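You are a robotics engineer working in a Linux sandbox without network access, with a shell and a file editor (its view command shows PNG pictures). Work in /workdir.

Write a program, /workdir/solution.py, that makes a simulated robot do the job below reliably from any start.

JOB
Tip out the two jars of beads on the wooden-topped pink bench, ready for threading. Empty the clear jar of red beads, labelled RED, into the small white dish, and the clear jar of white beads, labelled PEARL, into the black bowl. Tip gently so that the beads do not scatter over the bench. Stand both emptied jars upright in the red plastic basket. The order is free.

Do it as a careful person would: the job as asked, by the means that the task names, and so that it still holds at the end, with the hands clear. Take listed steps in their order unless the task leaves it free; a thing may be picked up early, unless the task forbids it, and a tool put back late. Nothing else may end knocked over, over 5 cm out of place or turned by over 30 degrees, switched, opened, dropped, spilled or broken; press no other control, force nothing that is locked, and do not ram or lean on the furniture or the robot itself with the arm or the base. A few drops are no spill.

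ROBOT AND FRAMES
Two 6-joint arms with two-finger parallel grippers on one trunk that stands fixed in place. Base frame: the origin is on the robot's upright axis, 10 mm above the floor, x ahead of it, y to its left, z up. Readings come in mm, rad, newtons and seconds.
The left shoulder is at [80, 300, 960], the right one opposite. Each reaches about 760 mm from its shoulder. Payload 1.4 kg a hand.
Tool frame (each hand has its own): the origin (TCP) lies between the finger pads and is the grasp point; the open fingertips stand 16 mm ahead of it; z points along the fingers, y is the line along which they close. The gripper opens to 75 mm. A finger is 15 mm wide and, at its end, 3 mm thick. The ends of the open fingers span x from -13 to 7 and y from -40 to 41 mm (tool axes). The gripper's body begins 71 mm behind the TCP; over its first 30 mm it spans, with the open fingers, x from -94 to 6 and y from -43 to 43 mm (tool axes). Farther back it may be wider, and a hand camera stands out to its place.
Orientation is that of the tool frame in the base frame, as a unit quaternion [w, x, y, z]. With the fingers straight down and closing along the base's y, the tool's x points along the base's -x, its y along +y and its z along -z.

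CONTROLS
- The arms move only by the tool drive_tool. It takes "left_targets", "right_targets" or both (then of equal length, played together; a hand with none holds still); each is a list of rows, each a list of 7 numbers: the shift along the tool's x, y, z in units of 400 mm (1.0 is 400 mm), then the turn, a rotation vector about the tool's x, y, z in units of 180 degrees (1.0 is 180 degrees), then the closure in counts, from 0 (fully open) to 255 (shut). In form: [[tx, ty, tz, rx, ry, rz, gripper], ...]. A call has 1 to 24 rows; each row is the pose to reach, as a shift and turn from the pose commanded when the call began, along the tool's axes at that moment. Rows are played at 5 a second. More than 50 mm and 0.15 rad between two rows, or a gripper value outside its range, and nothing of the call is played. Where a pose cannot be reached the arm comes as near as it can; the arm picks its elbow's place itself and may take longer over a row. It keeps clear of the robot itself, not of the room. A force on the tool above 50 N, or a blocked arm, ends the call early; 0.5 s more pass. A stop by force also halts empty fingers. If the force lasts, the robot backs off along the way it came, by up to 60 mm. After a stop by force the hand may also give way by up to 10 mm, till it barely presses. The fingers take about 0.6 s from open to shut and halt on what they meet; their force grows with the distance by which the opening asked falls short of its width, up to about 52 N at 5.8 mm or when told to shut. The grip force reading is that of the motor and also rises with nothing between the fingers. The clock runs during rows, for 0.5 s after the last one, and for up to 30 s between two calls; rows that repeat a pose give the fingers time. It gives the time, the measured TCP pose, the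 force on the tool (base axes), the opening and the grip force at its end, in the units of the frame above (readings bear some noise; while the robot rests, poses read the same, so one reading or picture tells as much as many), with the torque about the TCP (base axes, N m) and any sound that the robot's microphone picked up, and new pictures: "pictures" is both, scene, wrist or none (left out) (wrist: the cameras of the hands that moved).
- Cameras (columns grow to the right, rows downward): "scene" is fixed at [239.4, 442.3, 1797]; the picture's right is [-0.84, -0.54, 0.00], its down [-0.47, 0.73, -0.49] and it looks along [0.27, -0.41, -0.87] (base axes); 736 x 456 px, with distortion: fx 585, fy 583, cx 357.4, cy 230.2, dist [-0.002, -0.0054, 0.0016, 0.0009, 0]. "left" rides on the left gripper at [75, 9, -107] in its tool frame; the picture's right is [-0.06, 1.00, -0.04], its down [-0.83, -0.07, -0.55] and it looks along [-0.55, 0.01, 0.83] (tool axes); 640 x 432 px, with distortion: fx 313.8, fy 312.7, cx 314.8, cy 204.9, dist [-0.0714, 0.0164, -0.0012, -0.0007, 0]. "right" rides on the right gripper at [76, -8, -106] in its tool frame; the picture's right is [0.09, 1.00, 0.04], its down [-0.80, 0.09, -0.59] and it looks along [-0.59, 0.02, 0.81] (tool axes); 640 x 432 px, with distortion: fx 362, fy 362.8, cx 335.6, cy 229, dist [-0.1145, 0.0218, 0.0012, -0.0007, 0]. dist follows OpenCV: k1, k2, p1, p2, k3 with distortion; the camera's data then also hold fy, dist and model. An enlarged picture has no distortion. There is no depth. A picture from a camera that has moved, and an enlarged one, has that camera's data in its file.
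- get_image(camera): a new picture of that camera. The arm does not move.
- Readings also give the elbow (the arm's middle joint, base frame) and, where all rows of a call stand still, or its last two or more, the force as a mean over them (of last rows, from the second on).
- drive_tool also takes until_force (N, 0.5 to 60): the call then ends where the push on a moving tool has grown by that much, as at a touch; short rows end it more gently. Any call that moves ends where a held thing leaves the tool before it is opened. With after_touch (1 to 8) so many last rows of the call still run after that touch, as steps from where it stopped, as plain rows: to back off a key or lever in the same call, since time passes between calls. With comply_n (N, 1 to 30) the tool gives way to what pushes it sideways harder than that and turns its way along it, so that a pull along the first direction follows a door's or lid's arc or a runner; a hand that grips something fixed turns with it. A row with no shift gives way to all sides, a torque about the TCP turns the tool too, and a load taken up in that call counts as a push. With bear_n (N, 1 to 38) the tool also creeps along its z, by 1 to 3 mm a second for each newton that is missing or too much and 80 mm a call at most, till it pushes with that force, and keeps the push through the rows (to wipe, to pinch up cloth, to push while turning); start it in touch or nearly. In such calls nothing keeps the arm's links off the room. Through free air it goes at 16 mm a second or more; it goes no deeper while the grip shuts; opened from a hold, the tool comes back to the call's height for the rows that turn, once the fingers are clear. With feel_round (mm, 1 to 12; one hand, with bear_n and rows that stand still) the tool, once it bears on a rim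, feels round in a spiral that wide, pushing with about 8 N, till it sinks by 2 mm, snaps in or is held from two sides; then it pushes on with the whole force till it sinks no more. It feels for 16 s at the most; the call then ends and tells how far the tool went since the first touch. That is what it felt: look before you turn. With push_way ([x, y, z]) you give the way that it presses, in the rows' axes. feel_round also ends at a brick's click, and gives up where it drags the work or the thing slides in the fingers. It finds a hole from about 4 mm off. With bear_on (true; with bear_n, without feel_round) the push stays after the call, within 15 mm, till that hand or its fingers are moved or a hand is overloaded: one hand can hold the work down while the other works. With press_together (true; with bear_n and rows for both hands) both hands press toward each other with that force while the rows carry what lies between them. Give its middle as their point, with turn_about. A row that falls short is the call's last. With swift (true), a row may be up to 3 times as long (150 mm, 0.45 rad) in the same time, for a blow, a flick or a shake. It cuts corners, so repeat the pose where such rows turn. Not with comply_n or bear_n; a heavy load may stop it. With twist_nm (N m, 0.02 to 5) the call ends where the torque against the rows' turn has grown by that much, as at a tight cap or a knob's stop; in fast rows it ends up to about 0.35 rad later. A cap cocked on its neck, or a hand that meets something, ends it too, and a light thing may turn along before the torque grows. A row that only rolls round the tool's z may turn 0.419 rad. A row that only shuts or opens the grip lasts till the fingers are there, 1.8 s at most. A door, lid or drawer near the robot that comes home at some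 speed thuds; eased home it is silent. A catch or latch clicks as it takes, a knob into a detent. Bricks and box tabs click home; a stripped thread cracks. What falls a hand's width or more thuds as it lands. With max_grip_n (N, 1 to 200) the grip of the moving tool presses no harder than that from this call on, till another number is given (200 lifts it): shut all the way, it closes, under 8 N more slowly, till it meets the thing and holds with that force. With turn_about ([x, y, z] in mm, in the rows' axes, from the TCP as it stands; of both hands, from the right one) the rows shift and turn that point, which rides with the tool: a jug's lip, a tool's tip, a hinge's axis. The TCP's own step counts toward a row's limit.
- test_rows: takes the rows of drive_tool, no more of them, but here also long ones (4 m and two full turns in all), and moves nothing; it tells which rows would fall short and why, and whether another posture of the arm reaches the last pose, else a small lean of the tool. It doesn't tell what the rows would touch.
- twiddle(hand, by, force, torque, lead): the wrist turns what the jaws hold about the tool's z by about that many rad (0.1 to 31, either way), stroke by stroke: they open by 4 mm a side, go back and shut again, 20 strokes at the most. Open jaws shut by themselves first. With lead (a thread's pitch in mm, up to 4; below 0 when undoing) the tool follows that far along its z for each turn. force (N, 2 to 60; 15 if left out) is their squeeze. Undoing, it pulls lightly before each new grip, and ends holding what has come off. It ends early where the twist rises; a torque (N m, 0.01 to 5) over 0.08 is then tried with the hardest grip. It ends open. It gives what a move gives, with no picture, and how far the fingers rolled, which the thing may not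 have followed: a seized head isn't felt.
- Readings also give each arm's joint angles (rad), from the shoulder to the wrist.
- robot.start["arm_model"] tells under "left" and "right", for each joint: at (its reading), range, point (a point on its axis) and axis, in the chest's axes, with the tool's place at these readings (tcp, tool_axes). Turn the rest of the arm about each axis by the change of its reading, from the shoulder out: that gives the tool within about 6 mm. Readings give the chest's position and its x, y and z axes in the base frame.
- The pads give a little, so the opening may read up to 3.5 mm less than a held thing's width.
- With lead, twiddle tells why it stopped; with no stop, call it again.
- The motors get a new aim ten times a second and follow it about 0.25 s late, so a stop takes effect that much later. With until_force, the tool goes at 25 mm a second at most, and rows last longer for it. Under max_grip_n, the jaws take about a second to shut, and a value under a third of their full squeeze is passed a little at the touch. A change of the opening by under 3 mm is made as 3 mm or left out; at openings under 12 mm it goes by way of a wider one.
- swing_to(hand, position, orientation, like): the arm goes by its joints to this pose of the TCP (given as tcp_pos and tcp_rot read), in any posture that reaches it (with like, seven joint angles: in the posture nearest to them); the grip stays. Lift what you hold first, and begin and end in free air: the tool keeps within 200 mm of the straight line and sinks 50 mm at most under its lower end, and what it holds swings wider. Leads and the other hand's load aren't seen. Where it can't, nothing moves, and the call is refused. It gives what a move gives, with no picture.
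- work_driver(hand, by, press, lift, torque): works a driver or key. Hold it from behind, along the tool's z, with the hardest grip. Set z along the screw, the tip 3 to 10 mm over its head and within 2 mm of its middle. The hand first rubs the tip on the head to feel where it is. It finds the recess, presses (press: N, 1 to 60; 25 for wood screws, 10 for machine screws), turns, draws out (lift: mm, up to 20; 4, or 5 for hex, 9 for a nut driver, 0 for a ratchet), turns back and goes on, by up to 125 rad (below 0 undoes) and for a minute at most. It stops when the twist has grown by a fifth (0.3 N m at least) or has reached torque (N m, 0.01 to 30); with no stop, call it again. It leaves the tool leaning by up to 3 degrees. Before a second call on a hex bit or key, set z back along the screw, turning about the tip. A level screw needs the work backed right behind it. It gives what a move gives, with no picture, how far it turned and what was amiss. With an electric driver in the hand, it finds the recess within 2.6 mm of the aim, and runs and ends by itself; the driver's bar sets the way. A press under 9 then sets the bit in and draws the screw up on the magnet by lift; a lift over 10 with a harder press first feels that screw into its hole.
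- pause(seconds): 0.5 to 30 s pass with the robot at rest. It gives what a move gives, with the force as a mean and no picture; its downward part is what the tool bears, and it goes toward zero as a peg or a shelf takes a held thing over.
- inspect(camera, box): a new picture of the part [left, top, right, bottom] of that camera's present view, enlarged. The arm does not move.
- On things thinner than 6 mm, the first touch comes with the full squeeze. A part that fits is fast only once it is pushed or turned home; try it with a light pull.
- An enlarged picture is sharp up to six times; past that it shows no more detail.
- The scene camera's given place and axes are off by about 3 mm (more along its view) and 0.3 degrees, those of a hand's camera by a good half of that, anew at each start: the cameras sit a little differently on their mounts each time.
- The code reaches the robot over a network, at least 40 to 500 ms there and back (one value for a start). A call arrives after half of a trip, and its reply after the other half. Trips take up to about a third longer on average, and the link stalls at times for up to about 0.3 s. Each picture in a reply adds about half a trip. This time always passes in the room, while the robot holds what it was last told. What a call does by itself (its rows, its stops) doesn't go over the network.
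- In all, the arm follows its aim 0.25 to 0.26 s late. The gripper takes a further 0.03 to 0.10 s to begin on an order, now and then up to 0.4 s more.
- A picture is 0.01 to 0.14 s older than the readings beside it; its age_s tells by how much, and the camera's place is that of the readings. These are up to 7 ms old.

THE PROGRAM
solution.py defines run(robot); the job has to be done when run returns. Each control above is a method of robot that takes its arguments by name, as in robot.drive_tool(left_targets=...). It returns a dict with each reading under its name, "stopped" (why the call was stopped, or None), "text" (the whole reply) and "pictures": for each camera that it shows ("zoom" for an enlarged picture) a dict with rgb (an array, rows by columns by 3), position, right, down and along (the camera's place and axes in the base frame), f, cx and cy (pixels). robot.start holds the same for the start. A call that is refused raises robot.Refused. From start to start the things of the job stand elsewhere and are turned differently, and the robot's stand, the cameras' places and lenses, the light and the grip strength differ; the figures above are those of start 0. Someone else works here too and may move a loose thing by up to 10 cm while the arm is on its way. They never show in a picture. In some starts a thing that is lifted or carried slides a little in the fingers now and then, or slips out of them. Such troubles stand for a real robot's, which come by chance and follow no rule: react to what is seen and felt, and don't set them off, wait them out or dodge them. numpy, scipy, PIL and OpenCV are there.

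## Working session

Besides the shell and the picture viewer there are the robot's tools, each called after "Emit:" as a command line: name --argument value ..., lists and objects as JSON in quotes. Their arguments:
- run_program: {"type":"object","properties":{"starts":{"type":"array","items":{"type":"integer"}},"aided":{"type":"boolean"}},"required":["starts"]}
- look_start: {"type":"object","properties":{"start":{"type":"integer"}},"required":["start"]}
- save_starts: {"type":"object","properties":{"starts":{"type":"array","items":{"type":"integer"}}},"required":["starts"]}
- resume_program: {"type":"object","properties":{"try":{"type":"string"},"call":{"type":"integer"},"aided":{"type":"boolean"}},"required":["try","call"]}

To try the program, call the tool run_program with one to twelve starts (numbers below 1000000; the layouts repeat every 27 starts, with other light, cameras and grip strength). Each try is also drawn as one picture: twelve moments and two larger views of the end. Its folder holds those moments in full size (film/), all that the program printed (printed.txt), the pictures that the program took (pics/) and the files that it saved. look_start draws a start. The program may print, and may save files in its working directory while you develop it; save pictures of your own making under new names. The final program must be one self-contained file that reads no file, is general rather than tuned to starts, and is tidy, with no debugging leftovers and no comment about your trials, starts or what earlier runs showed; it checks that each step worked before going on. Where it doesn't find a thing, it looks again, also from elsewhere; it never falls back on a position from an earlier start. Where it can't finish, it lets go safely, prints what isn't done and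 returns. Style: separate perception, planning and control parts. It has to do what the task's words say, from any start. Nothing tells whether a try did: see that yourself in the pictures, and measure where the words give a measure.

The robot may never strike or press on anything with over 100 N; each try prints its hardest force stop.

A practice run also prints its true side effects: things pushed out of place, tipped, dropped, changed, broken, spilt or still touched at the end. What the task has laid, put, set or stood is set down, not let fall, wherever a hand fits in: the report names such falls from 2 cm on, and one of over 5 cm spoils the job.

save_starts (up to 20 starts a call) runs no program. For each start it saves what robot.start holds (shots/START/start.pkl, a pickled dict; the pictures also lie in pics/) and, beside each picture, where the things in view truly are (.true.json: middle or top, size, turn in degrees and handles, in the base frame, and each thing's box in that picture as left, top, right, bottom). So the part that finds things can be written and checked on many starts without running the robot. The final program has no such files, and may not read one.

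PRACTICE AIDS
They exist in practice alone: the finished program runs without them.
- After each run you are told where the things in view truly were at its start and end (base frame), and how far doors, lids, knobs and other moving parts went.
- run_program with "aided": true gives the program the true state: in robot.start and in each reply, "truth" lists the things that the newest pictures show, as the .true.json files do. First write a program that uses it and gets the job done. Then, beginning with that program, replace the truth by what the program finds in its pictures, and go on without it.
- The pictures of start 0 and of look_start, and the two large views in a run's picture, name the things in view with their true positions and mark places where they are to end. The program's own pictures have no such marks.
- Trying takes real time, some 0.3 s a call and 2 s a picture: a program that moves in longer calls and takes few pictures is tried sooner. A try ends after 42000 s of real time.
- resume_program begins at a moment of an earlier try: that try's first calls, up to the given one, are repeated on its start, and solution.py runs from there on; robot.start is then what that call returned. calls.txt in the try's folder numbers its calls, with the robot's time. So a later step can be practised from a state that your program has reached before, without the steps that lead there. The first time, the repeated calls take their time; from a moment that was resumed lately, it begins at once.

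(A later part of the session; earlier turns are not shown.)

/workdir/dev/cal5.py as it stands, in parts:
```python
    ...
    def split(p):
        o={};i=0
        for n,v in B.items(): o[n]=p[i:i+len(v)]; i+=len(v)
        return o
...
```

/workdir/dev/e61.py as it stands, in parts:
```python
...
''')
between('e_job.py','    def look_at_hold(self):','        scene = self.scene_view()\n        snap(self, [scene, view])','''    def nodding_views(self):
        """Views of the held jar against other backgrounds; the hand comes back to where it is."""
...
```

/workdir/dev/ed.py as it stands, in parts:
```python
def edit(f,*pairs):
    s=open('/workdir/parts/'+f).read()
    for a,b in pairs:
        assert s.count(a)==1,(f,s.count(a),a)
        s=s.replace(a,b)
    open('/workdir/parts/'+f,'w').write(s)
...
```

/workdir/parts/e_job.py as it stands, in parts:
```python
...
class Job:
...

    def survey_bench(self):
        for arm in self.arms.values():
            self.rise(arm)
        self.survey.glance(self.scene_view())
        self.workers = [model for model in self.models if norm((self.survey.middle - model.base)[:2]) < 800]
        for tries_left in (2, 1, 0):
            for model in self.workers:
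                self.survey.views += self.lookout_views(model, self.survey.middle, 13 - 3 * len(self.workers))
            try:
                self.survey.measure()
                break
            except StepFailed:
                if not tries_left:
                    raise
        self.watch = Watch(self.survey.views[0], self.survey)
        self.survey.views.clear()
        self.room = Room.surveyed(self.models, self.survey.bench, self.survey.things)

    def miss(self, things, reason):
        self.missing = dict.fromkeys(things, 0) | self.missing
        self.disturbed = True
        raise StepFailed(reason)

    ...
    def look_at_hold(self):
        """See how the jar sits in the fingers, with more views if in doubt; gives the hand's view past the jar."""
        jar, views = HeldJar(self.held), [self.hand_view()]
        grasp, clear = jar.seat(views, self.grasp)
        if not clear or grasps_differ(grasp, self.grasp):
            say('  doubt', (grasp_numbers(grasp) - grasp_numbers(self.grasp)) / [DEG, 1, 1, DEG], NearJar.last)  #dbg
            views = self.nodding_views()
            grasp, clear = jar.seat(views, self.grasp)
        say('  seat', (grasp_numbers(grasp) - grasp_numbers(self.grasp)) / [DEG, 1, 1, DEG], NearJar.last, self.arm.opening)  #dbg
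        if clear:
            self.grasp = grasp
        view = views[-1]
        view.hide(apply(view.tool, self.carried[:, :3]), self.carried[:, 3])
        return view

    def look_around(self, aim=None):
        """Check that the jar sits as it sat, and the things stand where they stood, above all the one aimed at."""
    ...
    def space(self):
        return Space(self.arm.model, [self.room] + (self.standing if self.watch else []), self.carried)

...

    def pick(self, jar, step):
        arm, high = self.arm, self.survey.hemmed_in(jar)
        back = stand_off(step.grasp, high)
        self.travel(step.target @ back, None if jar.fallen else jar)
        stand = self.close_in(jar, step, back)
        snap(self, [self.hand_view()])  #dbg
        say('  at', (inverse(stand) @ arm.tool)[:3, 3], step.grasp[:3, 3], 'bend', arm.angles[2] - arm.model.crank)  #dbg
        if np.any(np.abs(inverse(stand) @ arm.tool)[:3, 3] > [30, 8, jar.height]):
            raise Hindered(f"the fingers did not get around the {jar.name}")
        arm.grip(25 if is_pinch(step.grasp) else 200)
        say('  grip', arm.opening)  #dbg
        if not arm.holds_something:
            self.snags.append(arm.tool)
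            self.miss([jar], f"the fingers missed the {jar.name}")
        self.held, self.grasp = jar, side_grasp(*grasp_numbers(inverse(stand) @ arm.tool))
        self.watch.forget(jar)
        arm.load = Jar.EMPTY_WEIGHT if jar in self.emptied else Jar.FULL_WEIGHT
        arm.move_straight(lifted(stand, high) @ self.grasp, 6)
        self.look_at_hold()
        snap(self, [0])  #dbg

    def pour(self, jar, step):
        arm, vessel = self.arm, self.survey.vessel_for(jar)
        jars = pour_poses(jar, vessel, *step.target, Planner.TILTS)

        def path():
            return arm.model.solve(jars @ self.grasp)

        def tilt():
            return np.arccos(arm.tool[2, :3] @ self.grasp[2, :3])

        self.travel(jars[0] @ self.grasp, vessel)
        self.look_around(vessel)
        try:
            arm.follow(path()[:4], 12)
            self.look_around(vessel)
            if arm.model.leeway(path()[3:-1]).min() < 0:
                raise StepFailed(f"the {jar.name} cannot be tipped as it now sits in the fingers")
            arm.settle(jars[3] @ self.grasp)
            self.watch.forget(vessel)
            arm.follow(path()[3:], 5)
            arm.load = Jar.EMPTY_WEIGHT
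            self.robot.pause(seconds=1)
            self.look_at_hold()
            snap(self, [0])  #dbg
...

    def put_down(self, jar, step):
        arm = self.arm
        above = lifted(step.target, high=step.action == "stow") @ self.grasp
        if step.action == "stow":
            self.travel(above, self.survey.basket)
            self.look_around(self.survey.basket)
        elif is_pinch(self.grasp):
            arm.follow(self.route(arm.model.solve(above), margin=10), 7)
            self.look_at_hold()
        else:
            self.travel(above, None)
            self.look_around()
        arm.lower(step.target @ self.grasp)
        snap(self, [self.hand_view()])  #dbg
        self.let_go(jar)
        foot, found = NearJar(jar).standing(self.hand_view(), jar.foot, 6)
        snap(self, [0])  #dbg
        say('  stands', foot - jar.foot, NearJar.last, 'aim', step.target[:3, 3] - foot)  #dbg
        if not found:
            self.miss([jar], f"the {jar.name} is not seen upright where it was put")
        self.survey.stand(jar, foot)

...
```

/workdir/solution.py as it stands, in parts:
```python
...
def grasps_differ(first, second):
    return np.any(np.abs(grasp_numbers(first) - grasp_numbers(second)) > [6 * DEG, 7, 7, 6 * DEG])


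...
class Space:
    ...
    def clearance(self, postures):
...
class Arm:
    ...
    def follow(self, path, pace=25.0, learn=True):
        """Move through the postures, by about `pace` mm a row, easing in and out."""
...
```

```bash
cd /workdir/dev && cat > e62.py <<'E'
from ed import *
edit('e_job.py',
('''        if not clear or grasps_differ(grasp, self.grasp):
''','''        in_doubt = not clear or grasps_differ(grasp, self.grasp)
        if in_doubt and self.space.clearance(self.arm.posture) > 15:
'''),
('''            arm.follow(path()[:4], 12)
            self.look_around(vessel)
''','''            arm.follow(path()[:4], 12)
            self.look_around()
'''),
('''    def pick(self, jar, step):
''','''    def pick(self, jar, step):
        """Take the jar by its sides and lift it."""
'''),
('''    def pour(self, jar, step):
''','''    def pour(self, jar, step):
        """Lean the jar over its vessel, look once more before the beads run, tip it slowly, and right it again."""
'''),
('''    def put_down(self, jar, step):
''','''    def put_down(self, jar, step):
        """Lower the jar until it stands, let go of it, and see that it stays upright."""
'''),
('''    def survey_bench(self):
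''','''    def survey_bench(self):
        """Look at the bench from all sides, and from more if a thing is not found."""
'''),
('''    def miss(self, things, reason):
''','''    def miss(self, things, reason):
        """Break off the step, so that the bench is looked over and these things are found again."""
'''))
E
PYTHONPATH=. python3 e62.py; cd ..; ./build.sh final; cat > dev/lint.py <<'E'
import ast,re,builtins,symtable
src=open('/workdir/solution.py').read(); t=ast.parse(src)
names=set()
for n in ast.walk(t):
    if isinstance(n,(ast.FunctionDef,ast.ClassDef)): names.add(n.name)
    elif isinstance(n,ast.Attribute) and isinstance(n.ctx,ast.Store): names.add(n.attr)
    elif isinstance(n,ast.Name) and isinstance(n.ctx,ast.Store): names.add(n.id)
    elif isinstance(n,ast.alias): names.add(n.asname or n.name)
loads={n.attr for n in ast.walk(t) if isinstance(n,ast.Attribute) and isinstance(n.ctx,ast.Load)}|{n.id for n in ast.walk(t) if isinstance(n,ast.Name) and isinstance(n.ctx,ast.Load)}
print('unused',sorted(names-loads))
for f in ast.walk(t):
    if isinstance(f,ast.FunctionDef):
        L={n.id for n in ast.walk(f) if isinstance(n,ast.Name) and isinstance(n.ctx,ast.Load)}
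        u=({n.id for n in ast.walk(f) if isinstance(n,ast.Name) and isinstance(n.ctx,ast.Store)}|{a.arg for a in f.args.args})-L-{'_','self'}
        if u: print('local',f.name,u)
top=symtable.symtable(src,'s','exec'); G={s.get_name() for s in top.get_symbols() if s.is_assigned() or s.is_imported()}|set(dir(builtins))
def walk(tb):
    for s in tb.get_symbols():
        if s.is_global() and s.get_name() not in G: print('undefined',tb.get_name(),s.get_name())
    for c in tb.get_children(): walk(c)
walk(top)
print('long',[i for i,l in enumerate(src.split('\n'),1) if len(l)>120 or l!=l.rstrip()], 'blank3',src.count('\n\n\n\n'))
E
python3 dev/lint.py; grep -n -e '#' solution.py | cut -c1-140; grep -n -i -e 'open(' -e truth -e pickle -e 'say(' -e trial -e 'print(' solution.py
```

```text
2050 solution.py
unused ['_']
local outline {'eyes'}
local misfits {'tolerance'}
local outline {'eyes'}
long [] blank3 0
34:# ------------------------------------------------------------------ geometry
128:# --------------------------------------------------------------- robot model
136:    # Joint offsets, sag per N m of weight, shift of the arm, turn and shift of the camera.
159:        self.low[2] = self.crank + 0.05  # the elbow stays bent
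295:# -------------------------------------------------------- perception: pictures
297:TO_TINT = np.float32([[1, 0, 0], [-1, -1, 1], [0, 1, 0]])  # from log RGB to redness, blueness and lightness
298:CONTRAST = np.float32([1.5, 1.5, 1.0])                     # how much a change of each makes an edge
324:        self.clear = np.zeros(self.rgb.shape[:2], np.float32)  # 1 where the robot hides nothing
428:# ---------------------------------------------------------- perception: things
448:        self.place = Estimate(np.zeros(3), [30, 30, 0.2])  # x, y, heading
583:    EMPTY_WEIGHT, FULL_WEIGHT = 0.4, 2.3  # N
715:# --------------------------------------------------------- perception: fitting
838:# ------------------------------------------------------- perception: the bench
867:    STEP, REACH = 3.0, 840.0  # of the views as laid flat on the bench
954:        tops += 18 * ramp(tops, 80, 140)  # the slender tips of tall things hardly show
962:        self.top = Estimate([850.0], [15])  # the height of a workbench, until it is measured
1099:# ------------------------------------------------------------------ planning
1101:REST = np.array([0.0, -0.9, 2.0, 1.2, 0.0, 0.0])  # folded over the trunk, out of the scene camera's way
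1125:    STEP, RANGE = 6.0, 20  # the size of a cell, and the most cells over which distances are told
1204:    REACH = np.array([500.0, 450, 400, 240, 170, 130])  # about how far a joint's turn moves the hand
1250:        trees = [[[end]] for end in self.ends]  # each node is the whole branch that leads to it
1355:    action: str         # pick, pour, set down or stow
1359:    target: np.ndarray  # the jar's pose; for a pour, its heading and spin
1365:    # Pitch, height and shortfall: firm grasps, and fingertip pinches that draw a far jar nearer.
1451:        taking = np.where(pinch, np.inf, stances.min(2))  # by arm, foot and grasp
1498:# ------------------------------------------------------------------- control
1503:    STIFFNESS = np.array([80.0, 80, 80, 40, 20, 20])  # N m per rad
1504:    SWING_PLAY = 0.15 * DEG                           # of the first joint, to each side
1513:        self.drag = np.zeros(6)  # -1 to 1: the way in which each joint last pushed against its friction
1650:# ----------------------------------------------------------------------- job
1666:        self.workers = []               # the models of the arms near enough to the work
1667:        self.arm = None                 # the arm that is out of its rest
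1668:        self.held = self.grasp = None   # the jar in its hand, and the tool's pose in that jar's frame
1669:        self.emptied = set()            # jars that have been tipped out
1670:        self.tipped = set()             # jars that have been tipped, if perhaps in vain
1671:        self.missing = {}               # things that have to be found again, and how often each was looked for
1672:        self.trusted = set()            # things that seemed moved once, and were not
1673:        self.disturbed = False          # whether the bench has changed since it was last looked over
1674:        self.snags = []                 # tool poses at which a hand was hindered
1697:    # Looking
1810:    # Moving
1865:    # Steps
2047:    except Exception as failure:  # whatever it is, the hands have to end empty and clear
526:            places = places[other.footprint(places[:, :3]) > 20]
570:    def footprint(self, points):
605:        lies = lies[np.all([norm(lies[:, 3:]) < 1.8] + [jar.footprint(lies[:, :3]) > 20 for jar in others], 0)]
707:    def footprint(self, points):
712:        return corner_distance(np.abs(self.footprint(points) + 3) - 3, points[..., 2] - self.foot[2] - self.height)
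883:            self.clutter[thing.footprint(self.cells) < 10] = 0
1061:        return self.basket.footprint(jar.foot) < -jar.radius / 2
1073:        near = np.min([thing.footprint(cells) for thing in survey.things], 0) < 200
1161:        beside = np.min([thing.footprint(cells) for thing in things], 0) < 250
1419:        if basket.footprint(other.foot) < 0:
1420:            crowding = np.exp((self.jar.radius + 4 - other.footprint(feet)) / 7)
1432:        return np.min(gaps + [thing.footprint(feet) for thing in self.others], 0) - self.jar.radius
2018:                print(f"Planning anew: {failure}.")
2038:                print(f"Not done: no beads have been tipped into the {vessel.name}.")
2040:                print(f"Not done: the {jar.name} does not stand empty in the basket.")
2048:        print(f"Giving up: {failure}.")
```

```bash
cd /workdir && cp -r parts dev/parts_v7 && cp solution.py dev/final_v7.py; df -h /workdir | tail -1
```

```text
/dev/vda        252G   13G   69G  16% /
```

Emit:
run_program --starts '[1000,1001,1002,1003,1004,1005]' --aided false

```text
start 1000: the program ran to its end; ended at 387 s after 188 calls; force stops 0; side effects: none; picture: runs/020_start1000/film.png
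truly, at the start (base frame, mm): red bead jar middle [784.0, 110.0, 900.0], turned 145.0 degrees; bead dish middle [373.0, 198.0, 870.0], turned 110.0 degrees; narrow red basket top [406.0, -67.0, 854.0], turned -83.0 degrees; pearl bead jar middle [729.0, 224.0, 900.0], turned -170.0 degrees; tint bowl middle [502.0, 202.0, 877.0], turned -21.0 degrees; bead spoon middle [550.0, 305.0, 857.0], turned -180.0 degrees; lace roll middle [435.0, -366.0, 864.0], turned 133.0 degrees; plastic basket middle [406.0, -67.0, 880.0], turned -83.0 degrees; empty spool middle [447.0, -515.0, 877.0], turned -175.0 degrees; spool winder switch middle [615.0, -173.0, 902.0], slid to -0.0 (shut 0.0, open 2.0); shampoo bottle middle [639.0, 66.0, 947.0], turned 54.0 degrees; lace meter zero key middle [587.0, -514.0, 912.0], slid to -0.0 (shut 0.0, open 2.0); lace bench second upper drawer middle [500.0, -337.0, 584.0], slid to 0.0 (shut 0.0, open 340.0); thread spool winder middle [655.0, -114.0, 951.0], turned -85.0 degrees; spool winder spindle middle [689.0, -161.0, 910.0], turned to -0.0 degrees (shut 0.0, open 360.0)
truly, at the end (base frame, mm): red bead jar middle [351.0, -76.0, 904.0], turned 100.0 degrees; bead dish middle [373.0, 198.0, 870.0], turned 110.0 degrees; narrow red basket top [406.0, -67.0, 854.0], turned -83.0 degrees; pearl bead jar middle [479.0, -30.0, 904.0], turned 164.0 degrees; tint bowl middle [502.0, 202.0, 877.0], turned -21.0 degrees; lace roll middle [435.0, -366.0, 864.0], turned 133.0 degrees; plastic basket middle [406.0, -67.0, 880.0], turned -83.0 degrees; empty spool middle [447.0, -515.0, 877.0], turned -175.0 degrees; bead spoon middle [550.0, 305.0, 857.0], turned -180.0 degrees; empty spool middle [451.0, -565.0, 877.0], turned -175.0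 degrees
truly, parts that move: spool winder switch slides from 0 (shut) to 2 (open) mm: -0 at the start, -0 to -0 on the way, -0 at the end; lace meter zero key slides from 0 (shut) to 2 (open) mm: -0 at the start, -0 to -0 on the way, -0 at the end; lace bench second upper drawer slides from 0 (shut) to 340 (open) mm: 0 at the start, 0 to 0 on the way, 0 at the end; spool winder spindle turns from 0 (shut) to 360 (open) degrees: -0 at the start, -0 to -0 on the way, -0 at the end; orange sequins drawer slides from 0 (shut) to 115 (open) mm: 0 at the start, 0 to 0 on the way, 0 at the end; rose sequins drawer slides from 0 (shut) to 115 (open) mm: 0 at the start, 0 to 0 on the way, 0 at the end; gold beads drawer slides from 0 (shut) to 115 (open) mm: 0 at the start, 0 to 0 on the way, 0 at the end; white sequins drawer slides from 0 (shut) to 115 (open) mm: 0 at the start, 0 to 0 on the way, 0 at the end
Planning anew: the PEARL jar is not seen upright where it was put.

start 1001: the program ran to its end; ended at 374 s after 175 calls; force stops 0; side effects: none; picture: runs/020_start1001/film.png
truly, at the start (base frame, mm): red bead jar middle [804.0, 231.0, 893.0], turned -154.0 degrees; bead dish middle [447.0, 229.0, 863.0], turned 92.0 degrees; narrow red basket top [385.0, -97.0, 847.0], turned 14.0 degrees; pearl bead jar middle [744.0, 167.0, 893.0], turned -85.0 degrees; tint bowl middle [576.0, 207.0, 871.0], turned 128.0 degrees; lace roll middle [396.0, -356.0, 858.0], turned 136.0 degrees; empty spool middle [371.0, -477.0, 870.0], turned 175.0 degrees; plastic basket middle [385.0, -97.0, 871.0], turned 14.0 degrees; empty spool middle [366.0, -527.0, 870.0], turned 175.0 degrees; lace meter zero key middle [509.0, -502.0, 905.0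], slid to -0.0 (shut 0.0, open 2.0); bead spoon middle [621.0, 308.0, 850.0], turned 160.0 degrees; spool winder switch middle [599.0, -172.0, 895.0], slid to -0.0 (shut 0.0, open 2.0); lace bench second upper drawer middle [457.0, -312.0, 577.0], slid to 0.0 (shut 0.0, open 340.0); thread cone middle [352.0, -686.0, 906.0], turned 175.0 degrees; thread spool winder middle [649.0, -121.0, 944.0], turned -95.0 degrees; spool winder spindle middle [675.0, -173.0, 903.0], turned to -0.0 degrees (shut 0.0, open 360.0)
truly, at the end (base frame, mm): red bead jar middle [424.0, -160.0, 897.0], turned -157.0 degrees; bead dish middle [447.0, 229.0, 863.0], turned 92.0 degrees; narrow red basket top [385.0, -97.0, 847.0], turned 14.0 degrees; pearl bead jar middle [397.0, -31.0, 897.0], turned -143.0 degrees; tint bowl middle [576.0, 207.0, 871.0], turned 128.0 degrees; lace roll middle [396.0, -356.0, 858.0], turned 136.0 degrees; empty spool middle [371.0, -477.0, 870.0], turned 175.0 degrees; empty spool middle [366.0, -527.0, 870.0], turned 175.0 degrees; plastic basket middle [385.0, -97.0, 871.0], turned 14.0 degrees; card core middle [350.0, -596.0, 870.0], turned 175.0 degrees; lace meter zero key middle [509.0, -502.0, 905.0], slid to -0.0 (shut 0.0, open 2.0)
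truly, parts that move: lace meter zero key slides from 0 (shut) to 2 (open) mm: -0 at the start, -0 to -0 on the way, -0 at the end; spool winder switch slides from 0 (shut) to 2 (open) mm: -0 at the start, -0 to -0 on the way, -0 at the end; lace bench second upper drawer slides from 0 (shut) to 340 (open) mm: 0 at the start, 0 to 0 on the way, 0 at the end; spool winder spindle turns from 0 (shut) to 360 (open) degrees: -0 at the start, -0 to -0 on the way, -0 at the end; lace winder crank turns from 0 (shut) to 360 (open) degrees: 0 at the start, 0 to 0 on the way, 0 at the end; orange sequins drawer slides from 0 (shut) to 115 (open) mm: -0 at the start, -0 to -0 on the way, -0 at the end; rose sequins drawer slides from 0 (shut) to 115 (open) mm: 0 at the start, 0 to 0 on the way, 0 at the end; white sequins drawer slides from 0 (shut) to 115 (open) mm: 0 at the start, 0 to 0 on the way, 0 at the end

start 1002: the program ran to its end; ended at 305 s after 143 calls; force stops 0; side effects: none; picture: runs/020_start1002/film.png
truly, at the start (base frame, mm): red bead jar middle [768.0, 100.0, 905.0], turned -106.0 degrees; bead dish middle [390.0, 171.0, 875.0], turned 82.0 degrees; narrow red basket top [429.0, -239.0, 859.0], turned -168.0 degrees; pearl bead jar middle [726.0, -22.0, 905.0], turned 26.0 degrees; tint bowl middle [378.0, 8.0, 882.0], turned 164.0 degrees; plastic basket middle [429.0, -239.0, 885.0], turned -168.0 degrees; spool winder switch middle [599.0, -289.0, 907.0], slid to -0.0 (shut 0.0, open 2.0); bead spoon middle [541.0, 150.0, 862.0], turned -144.0 degrees; lace roll middle [421.0, -535.0, 869.0], turned -153.0 degrees; thread spool winder middle [643.0, -233.0, 956.0], turned -89.0 degrees; spool winder spindle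 middle [674.0, -282.0, 915.0], turned to -0.0 degrees (shut 0.0, open 360.0); talc tin middle [591.0, 72.0, 940.0], turned 89.0 degrees; lace bench second upper drawer middle [473.0, -444.0, 589.0], slid to 0.0 (shut 0.0, open 340.0); empty spool middle [469.0, -644.0, 884.0], turned -122.0 degrees; lace meter zero key middle [547.0, -627.0, 917.0], slid to -0.0 (shut 0.0, open 2.0); empty spool middle [408.0, -669.0, 884.0], turned -179.0 degrees
truly, at the end (base frame, mm): red bead jar middle [389.0, -192.0, 909.0], turned -132.0 degrees; bead dish middle [390.0, 171.0, 875.0], turned 82.0 degrees; narrow red basket top [429.0, -239.0, 859.0], turned -168.0 degrees; pearl bead jar middle [416.0, -318.0, 909.0], turned 38.0 degrees; tint bowl middle [378.0, 8.0, 882.0], turned 164.0 degrees; plastic basket middle [429.0, -239.0, 885.0], turned -168.0 degrees; lace roll middle [421.0, -535.0, 869.0], turned -153.0 degrees; broad bangle middle [128.0, 615.0, 863.0], turned -179.0 degrees; bead spoon middle [541.0, 150.0, 862.0], turned -144.0 degrees; spool winder switch middle [599.0, -289.0, 907.0], slid to -0.0 (shut 0.0, open 2.0)
truly, parts that move: spool winder switch slides from 0 (shut) to 2 (open) mm: -0 at the start, -0 to -0 on the way, -0 at the end; spool winder spindle turns from 0 (shut) to 360 (open) degrees: -0 at the start, -0 to -0 on the way, -0 at the end; lace bench second upper drawer slides from 0 (shut) to 340 (open) mm: 0 at the start, 0 to 0 on the way, 0 at the end; lace meter zero key slides from 0 (shut) to 2 (open) mm: -0 at the start, -0 to -0 on the way, -0 at the end; orange sequins drawer slides from 0 (shut) to 115 (open) mm: 0 at the start, 0 to 0 on the way, 0 at the end; rose sequins drawer slides from 0 (shut) to 115 (open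) mm: 0 at the start, 0 to 0 on the way, 0 at the end; white sequins drawer slides from 0 (shut) to 115 (open) mm: 0 at the start, 0 to 0 on the way, 0 at the end; purple sequins drawer slides from 0 (shut) to 115 (open) mm: 0 at the start, 0 to 0 on the way, 0 at the end

start 1003: the program ran to its end; ended at 292 s after 145 calls; force stops 0; side effects: none; picture: runs/020_start1003/film.png
truly, at the start (base frame, mm): red bead jar middle [562.0, 268.0, 896.0], turned -107.0 degrees; bead dish middle [401.0, 313.0, 866.0], turned 9.0 degrees; narrow red basket top [426.0, -97.0, 850.0], turned -85.0 degrees; pearl bead jar middle [794.0, 271.0, 896.0], turned 85.0 degrees; tint bowl middle [405.0, 123.0, 874.0], turned -174.0 degrees; lace roll middle [412.0, -329.0, 860.0], turned 129.0 degrees; bead spoon middle [540.0, 351.0, 853.0], turned 162.0 degrees; empty spool middle [400.0, -442.0, 873.0], turned 179.0 degrees; empty spool middle [399.0, -492.0, 873.0], turned 179.0 degrees; plastic basket middle [426.0, -97.0, 874.0], turned -85.0 degrees; card core middle [388.0, -562.0, 872.0], turned 179.0 degrees; lace meter zero key middle [540.0, -456.0, 908.0], slid to -0.0 (shut 0.0, open 2.0); perfume box middle [674.0, 112.0, 908.0], turned 19.0 degrees; lace bench second upper drawer middle [474.0, -270.0, 580.0], slid to 0.0 (shut 0.0, open 340.0); spool winder switch middle [606.0, -120.0, 898.0], slid to -0.0 (shut 0.0, open 2.0); thread cone middle [397.0, -652.0, 901.0], turned 179.0 degrees
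truly, at the end (base frame, mm): red bead jar middle [476.0, -94.0, 900.0], turned -88.0 degrees; bead dish middle [401.0, 313.0, 866.0], turned 9.0 degrees; narrow red basket top [426.0, -97.0, 850.0], turned -85.0 degrees; pearl bead jar middle [359.0, -80.0, 900.0], turned 23.0 degrees; tint bowl middle [405.0, 123.0, 874.0], turned -174.0 degrees; lace roll middle [412.0, -329.0, 860.0], turned 129.0 degrees; empty spool middle [400.0, -442.0, 873.0], turned 179.0 degrees; empty spool middle [399.0, -492.0, 873.0], turned 179.0 degrees; plastic basket middle [426.0, -97.0, 874.0], turned -85.0 degrees; card core middle [388.0, -562.0, 872.0], turned 179.0 degrees; bead spoon middle [540.0, 351.0, 853.0], turned 162.0 degrees; lace meter zero key middle [540.0, -456.0, 908.0], slid to -0.0 (shut 0.0, open 2.0)
truly, parts that move: lace meter zero key slides from 0 (shut) to 2 (open) mm: -0 at the start, -0 to -0 on the way, -0 at the end; lace bench second upper drawer slides from 0 (shut) to 340 (open) mm: 0 at the start, 0 to 0 on the way, 0 at the end; spool winder switch slides from 0 (shut) to 2 (open) mm: -0 at the start, -0 to -0 on the way, -0 at the end; lace winder crank turns from 0 (shut) to 360 (open) degrees: 0 at the start, 0 to 0 on the way, 0 at the end; orange sequins drawer slides from 0 (shut) to 115 (open) mm: 0 at the start, 0 to 0 on the way, 0 at the end; rose sequins drawer slides from 0 (shut) to 115 (open) mm: 0 at the start, 0 to 0 on the way, 0 at the end; gold beads drawer slides from 0 (shut) to 115 (open) mm: 0 at the start, 0 to 0 on the way, 0 at the end; spool winder spindle turns from 0 (shut) to 360 (open) degrees: -0 at the start, -0 to -0 on the way, -0 at the end

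start 1004: the program ran to its end; ended at 237 s after 127 calls; force stops 0; side effects: none; picture: runs/020_start1004/film.png
truly, at the start (base frame, mm): red bead jar middle [263.0, -865.0, 892.0], turned 72.0 degrees; bead dish middle [447.0, -515.0, 862.0], turned 103.0 degrees; narrow red basket top [21.0, -605.0, 846.0], turned -88.0 degrees; pearl bead jar middle [366.0, -929.0, 892.0], turned 147.0 degrees; tint bowl middle [331.0, -704.0, 870.0], turned 112.0 degrees; talc tin middle [262.0, -535.0, 903.0], turned -99.0 degrees; tongs middle [791.0, 389.0, 857.0], turned 99.0 degrees; bead spoon middle [449.0, -737.0, 849.0], turned 118.0 degrees
truly, at the end (base frame, mm): red bead jar middle [93.0, -634.0, 896.0], turned 4.0 degrees; bead dish middle [447.0, -515.0, 862.0], turned 103.0 degrees; narrow red basket top [21.0, -605.0, 846.0], turned -88.0 degrees; pearl bead jar middle [-37.0, -611.0, 896.0], turned 147.0 degrees; tint bowl middle [331.0, -704.0, 870.0], turned 112.0 degrees; talc tin middle [262.0, -535.0, 903.0], turned -99.0 degrees; plastic basket middle [21.0, -605.0, 872.0], turned -88.0 degrees
truly, parts that move: white sequins drawer slides from 0 (shut) to 115 (open) mm: 0 at the start, 0 to 0 on the way, 0 at the end; purple sequins drawer slides from 0 (shut) to 115 (open) mm: 0 at the start, 0 to 0 on the way, 0 at the end; orange sequins drawer slides from 0 (shut) to 115 (open) mm: 0 at the start, 0 to 0 on the way, 0 at the end; rose sequins drawer slides from 0 (shut) to 115 (open) mm: 0 at the start, 0 to 0 on the way, 0 at the end; black sequins drawer slides from 0 (shut) to 115 (open) mm: 0 at the start, 0 to 0 on the way, 0 at the end; blue sequins drawer slides from 0 (shut) to 115 (open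) mm: -0 at the start, -0 to -0 on the way, -0 at the end; silver beads drawer slides from 0 (shut) to 115 (open) mm: 0 at the start, 0 to 0 on the way, 0 at the end; gold beads drawer slides from 0 (shut) to 115 (open) mm: 0 at the start, 0 to 0 on the way, 0 at the end

start 1005: the program ran to its end; ended at 287 s after 140 calls; force stops 0; side effects: none; picture: runs/020_start1005/film.png
truly, at the start (base frame, mm): red bead jar middle [689.0, 180.0, 906.0], turned 119.0 degrees; bead dish middle [574.0, 109.0, 876.0], turned -137.0 degrees; narrow red basket top [439.0, -254.0, 860.0], turned 4.0 degrees; pearl bead jar middle [734.0, 53.0, 906.0], turned 114.0 degrees; tint bowl middle [405.0, 182.0, 883.0], turned 6.0 degrees; plastic basket middle [439.0, -254.0, 886.0], turned 4.0 degrees; bead spoon middle [576.0, 262.0, 863.0], turned -151.0 degrees; lace roll middle [486.0, -466.0, 870.0], turned -165.0 degrees; spool winder switch middle [652.0, -207.0, 908.0], slid to -0.0 (shut 0.0, open 2.0); thread spool winder middle [691.0, -148.0, 957.0], turned -84.0 degrees; lace bench second upper drawer middle [539.0, -372.0, 590.0], slid to 0.0 (shut 0.0, open 340.0); lace meter zero key middle [627.0, -549.0, 918.0], slid to -0.0 (shut 0.0, open 2.0); spool winder spindle middle [726.0, -195.0, 916.0], turned to -0.0 degrees (shut 0.0, open 360.0)
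truly, at the end (base frame, mm): red bead jar middle [415.0, -308.0, 910.0], turned 75.0 degrees; bead dish middle [574.0, 109.0, 876.0], turned -137.0 degrees; narrow red basket top [439.0, -254.0, 860.0], turned 4.0 degrees; pearl bead jar middle [465.0, -178.0, 910.0], turned 51.0 degrees; tint bowl middle [405.0, 182.0, 883.0], turned 6.0 degrees; plastic basket middle [439.0, -254.0, 886.0], turned 4.0 degrees; lace roll middle [486.0, -466.0, 870.0], turned -165.0 degrees; bead spoon middle [576.0, 262.0, 863.0], turned -151.0 degrees; broad bangle middle [110.0, 656.0, 865.0], turned -174.0 degrees
truly, parts that move: spool winder switch slides from 0 (shut) to 2 (open) mm: -0 at the start, -0 to -0 on the way, -0 at the end; lace bench second upper drawer slides from 0 (shut) to 340 (open) mm: 0 at the start, 0 to 0 on the way, 0 at the end; lace meter zero key slides from 0 (shut) to 2 (open) mm: -0 at the start, -0 to -0 on the way, -0 at the end; spool winder spindle turns from 0 (shut) to 360 (open) degrees: -0 at the start, -0 to -0 on the way, -0 at the end; orange sequins drawer slides from 0 (shut) to 115 (open) mm: -0 at the start, -0 to -0 on the way, -0 at the end; white sequins drawer slides from 0 (shut) to 115 (open) mm: 0 at the start, 0 to 0 on the way, 0 at the end; rose sequins drawer slides from 0 (shut) to 115 (open) mm: 0 at the start, 0 to 0 on the way, 0 at the end; purple sequins drawer slides from 0 (shut) to 115 (open) mm: 0 at the start, 0 to 0 on the way, 0 at the end
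```

```bash
cd /workdir; ls runs/020_start1000/film runs/020_start1000/pics | tail -22 | tr '\n' ' '; cat > dev/ends.py <<'E'
import sys,glob,cv2,numpy as np
ims=[]
for d in sorted(glob.glob('/workdir/runs/%s_*'%sys.argv[1])):
    im=cv2.imread(sorted(glob.glob(d+'/pics/*scene.png'))[-1]); im=cv2.resize(im[50:440,150:600],None,fx=1.45,fy=1.45,interpolation=cv2.INTER_CUBIC)
    cv2.putText(im,d.split('start')[1],(5,25),0,.9,(0,255,255),2); ims.append(im)
while len(ims)%3: ims.append(0*ims[0])
cv2.imwrite('/workdir/dev/v.png',np.vstack([np.hstack(ims[i:i+3]) for i in range(0,len(ims),3)]))
E
python3 dev/ends.py 020
```

```text
185_left.json 185_left.png 186_scene.json 186_scene.png 191_left.json 191_left.png 195_scene.json 195_scene.png 198_left.json 198_left.png 199_scene.json 199_scene.png 201_left.json 201_left.png 202_scene.json 202_scene.png 210_left.json 210_left.png 212_scene.json 212_scene.png 213_scene.json 213_scene.png 
```

View /workdir/dev/v.png

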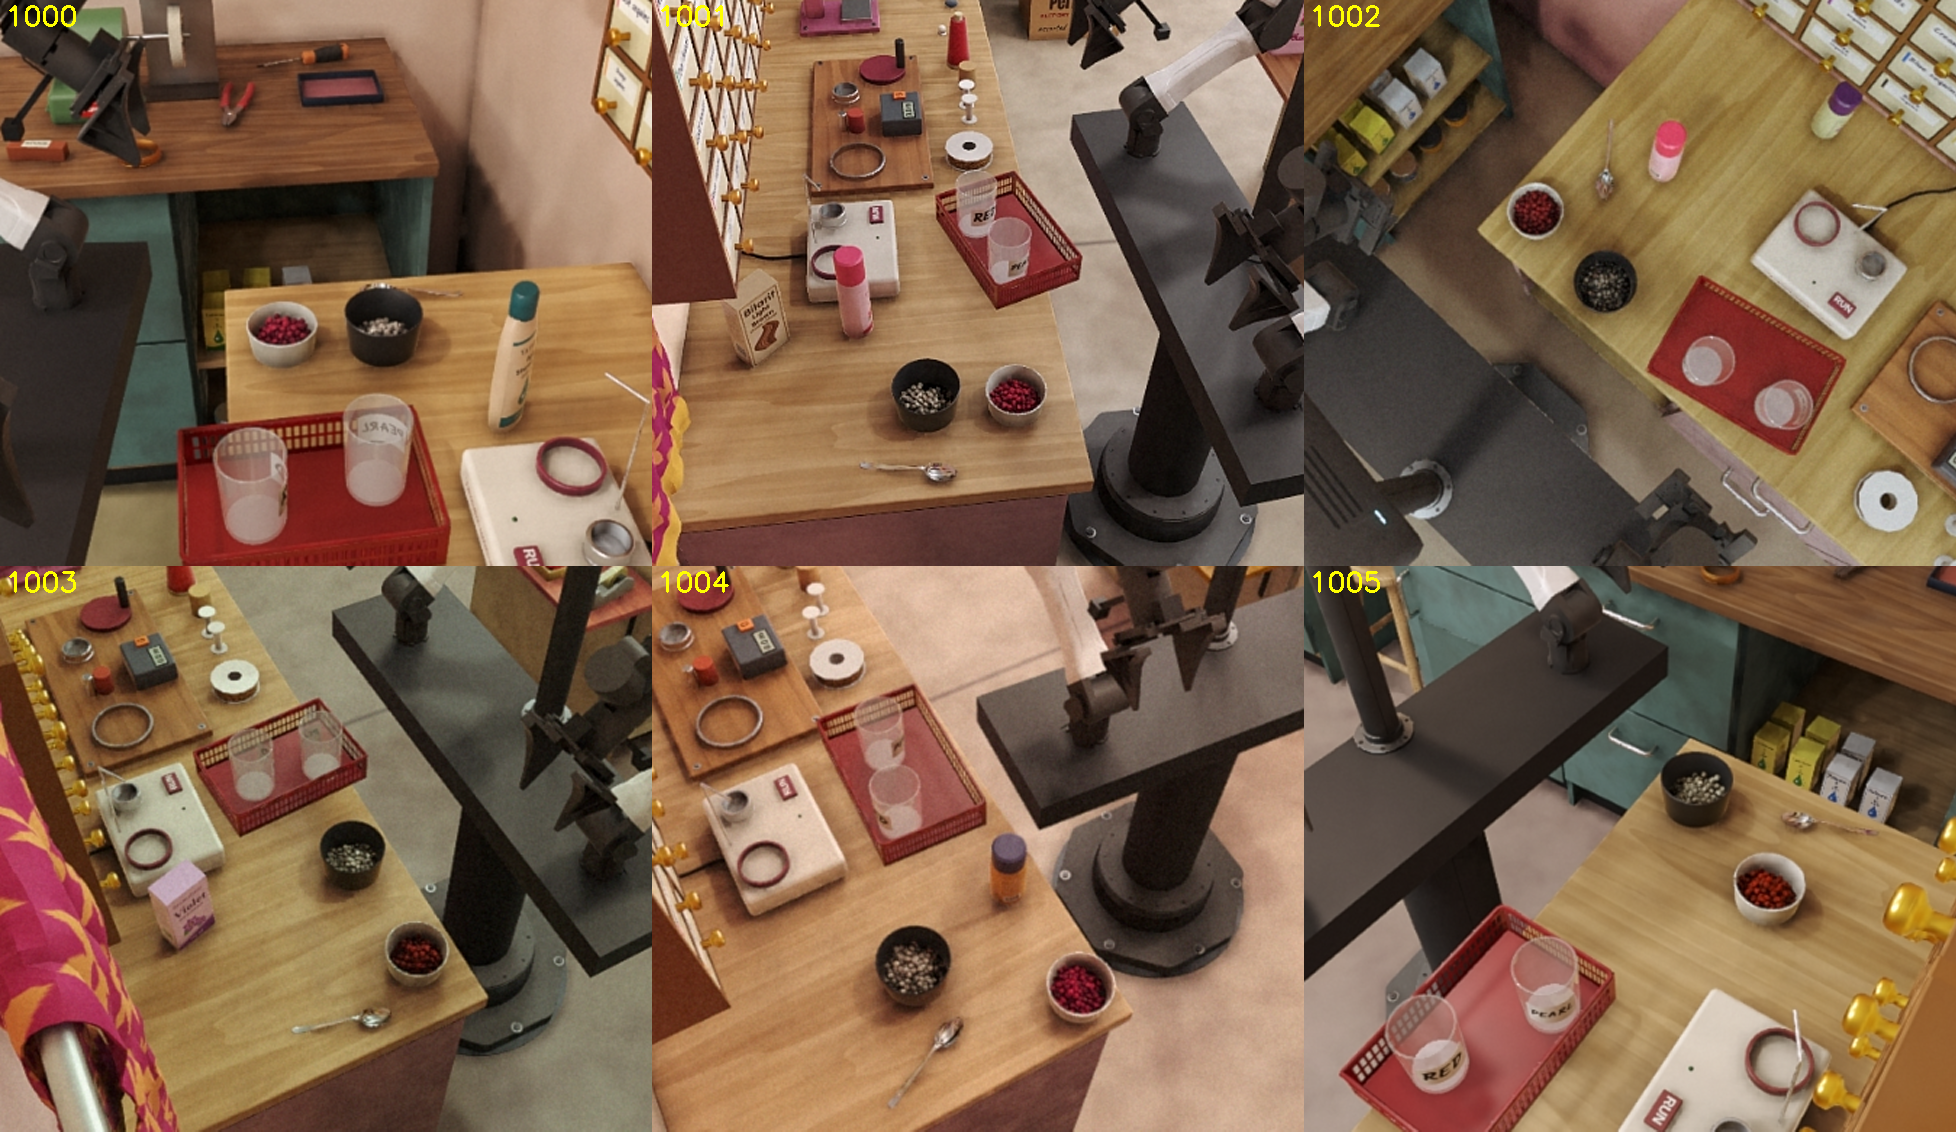

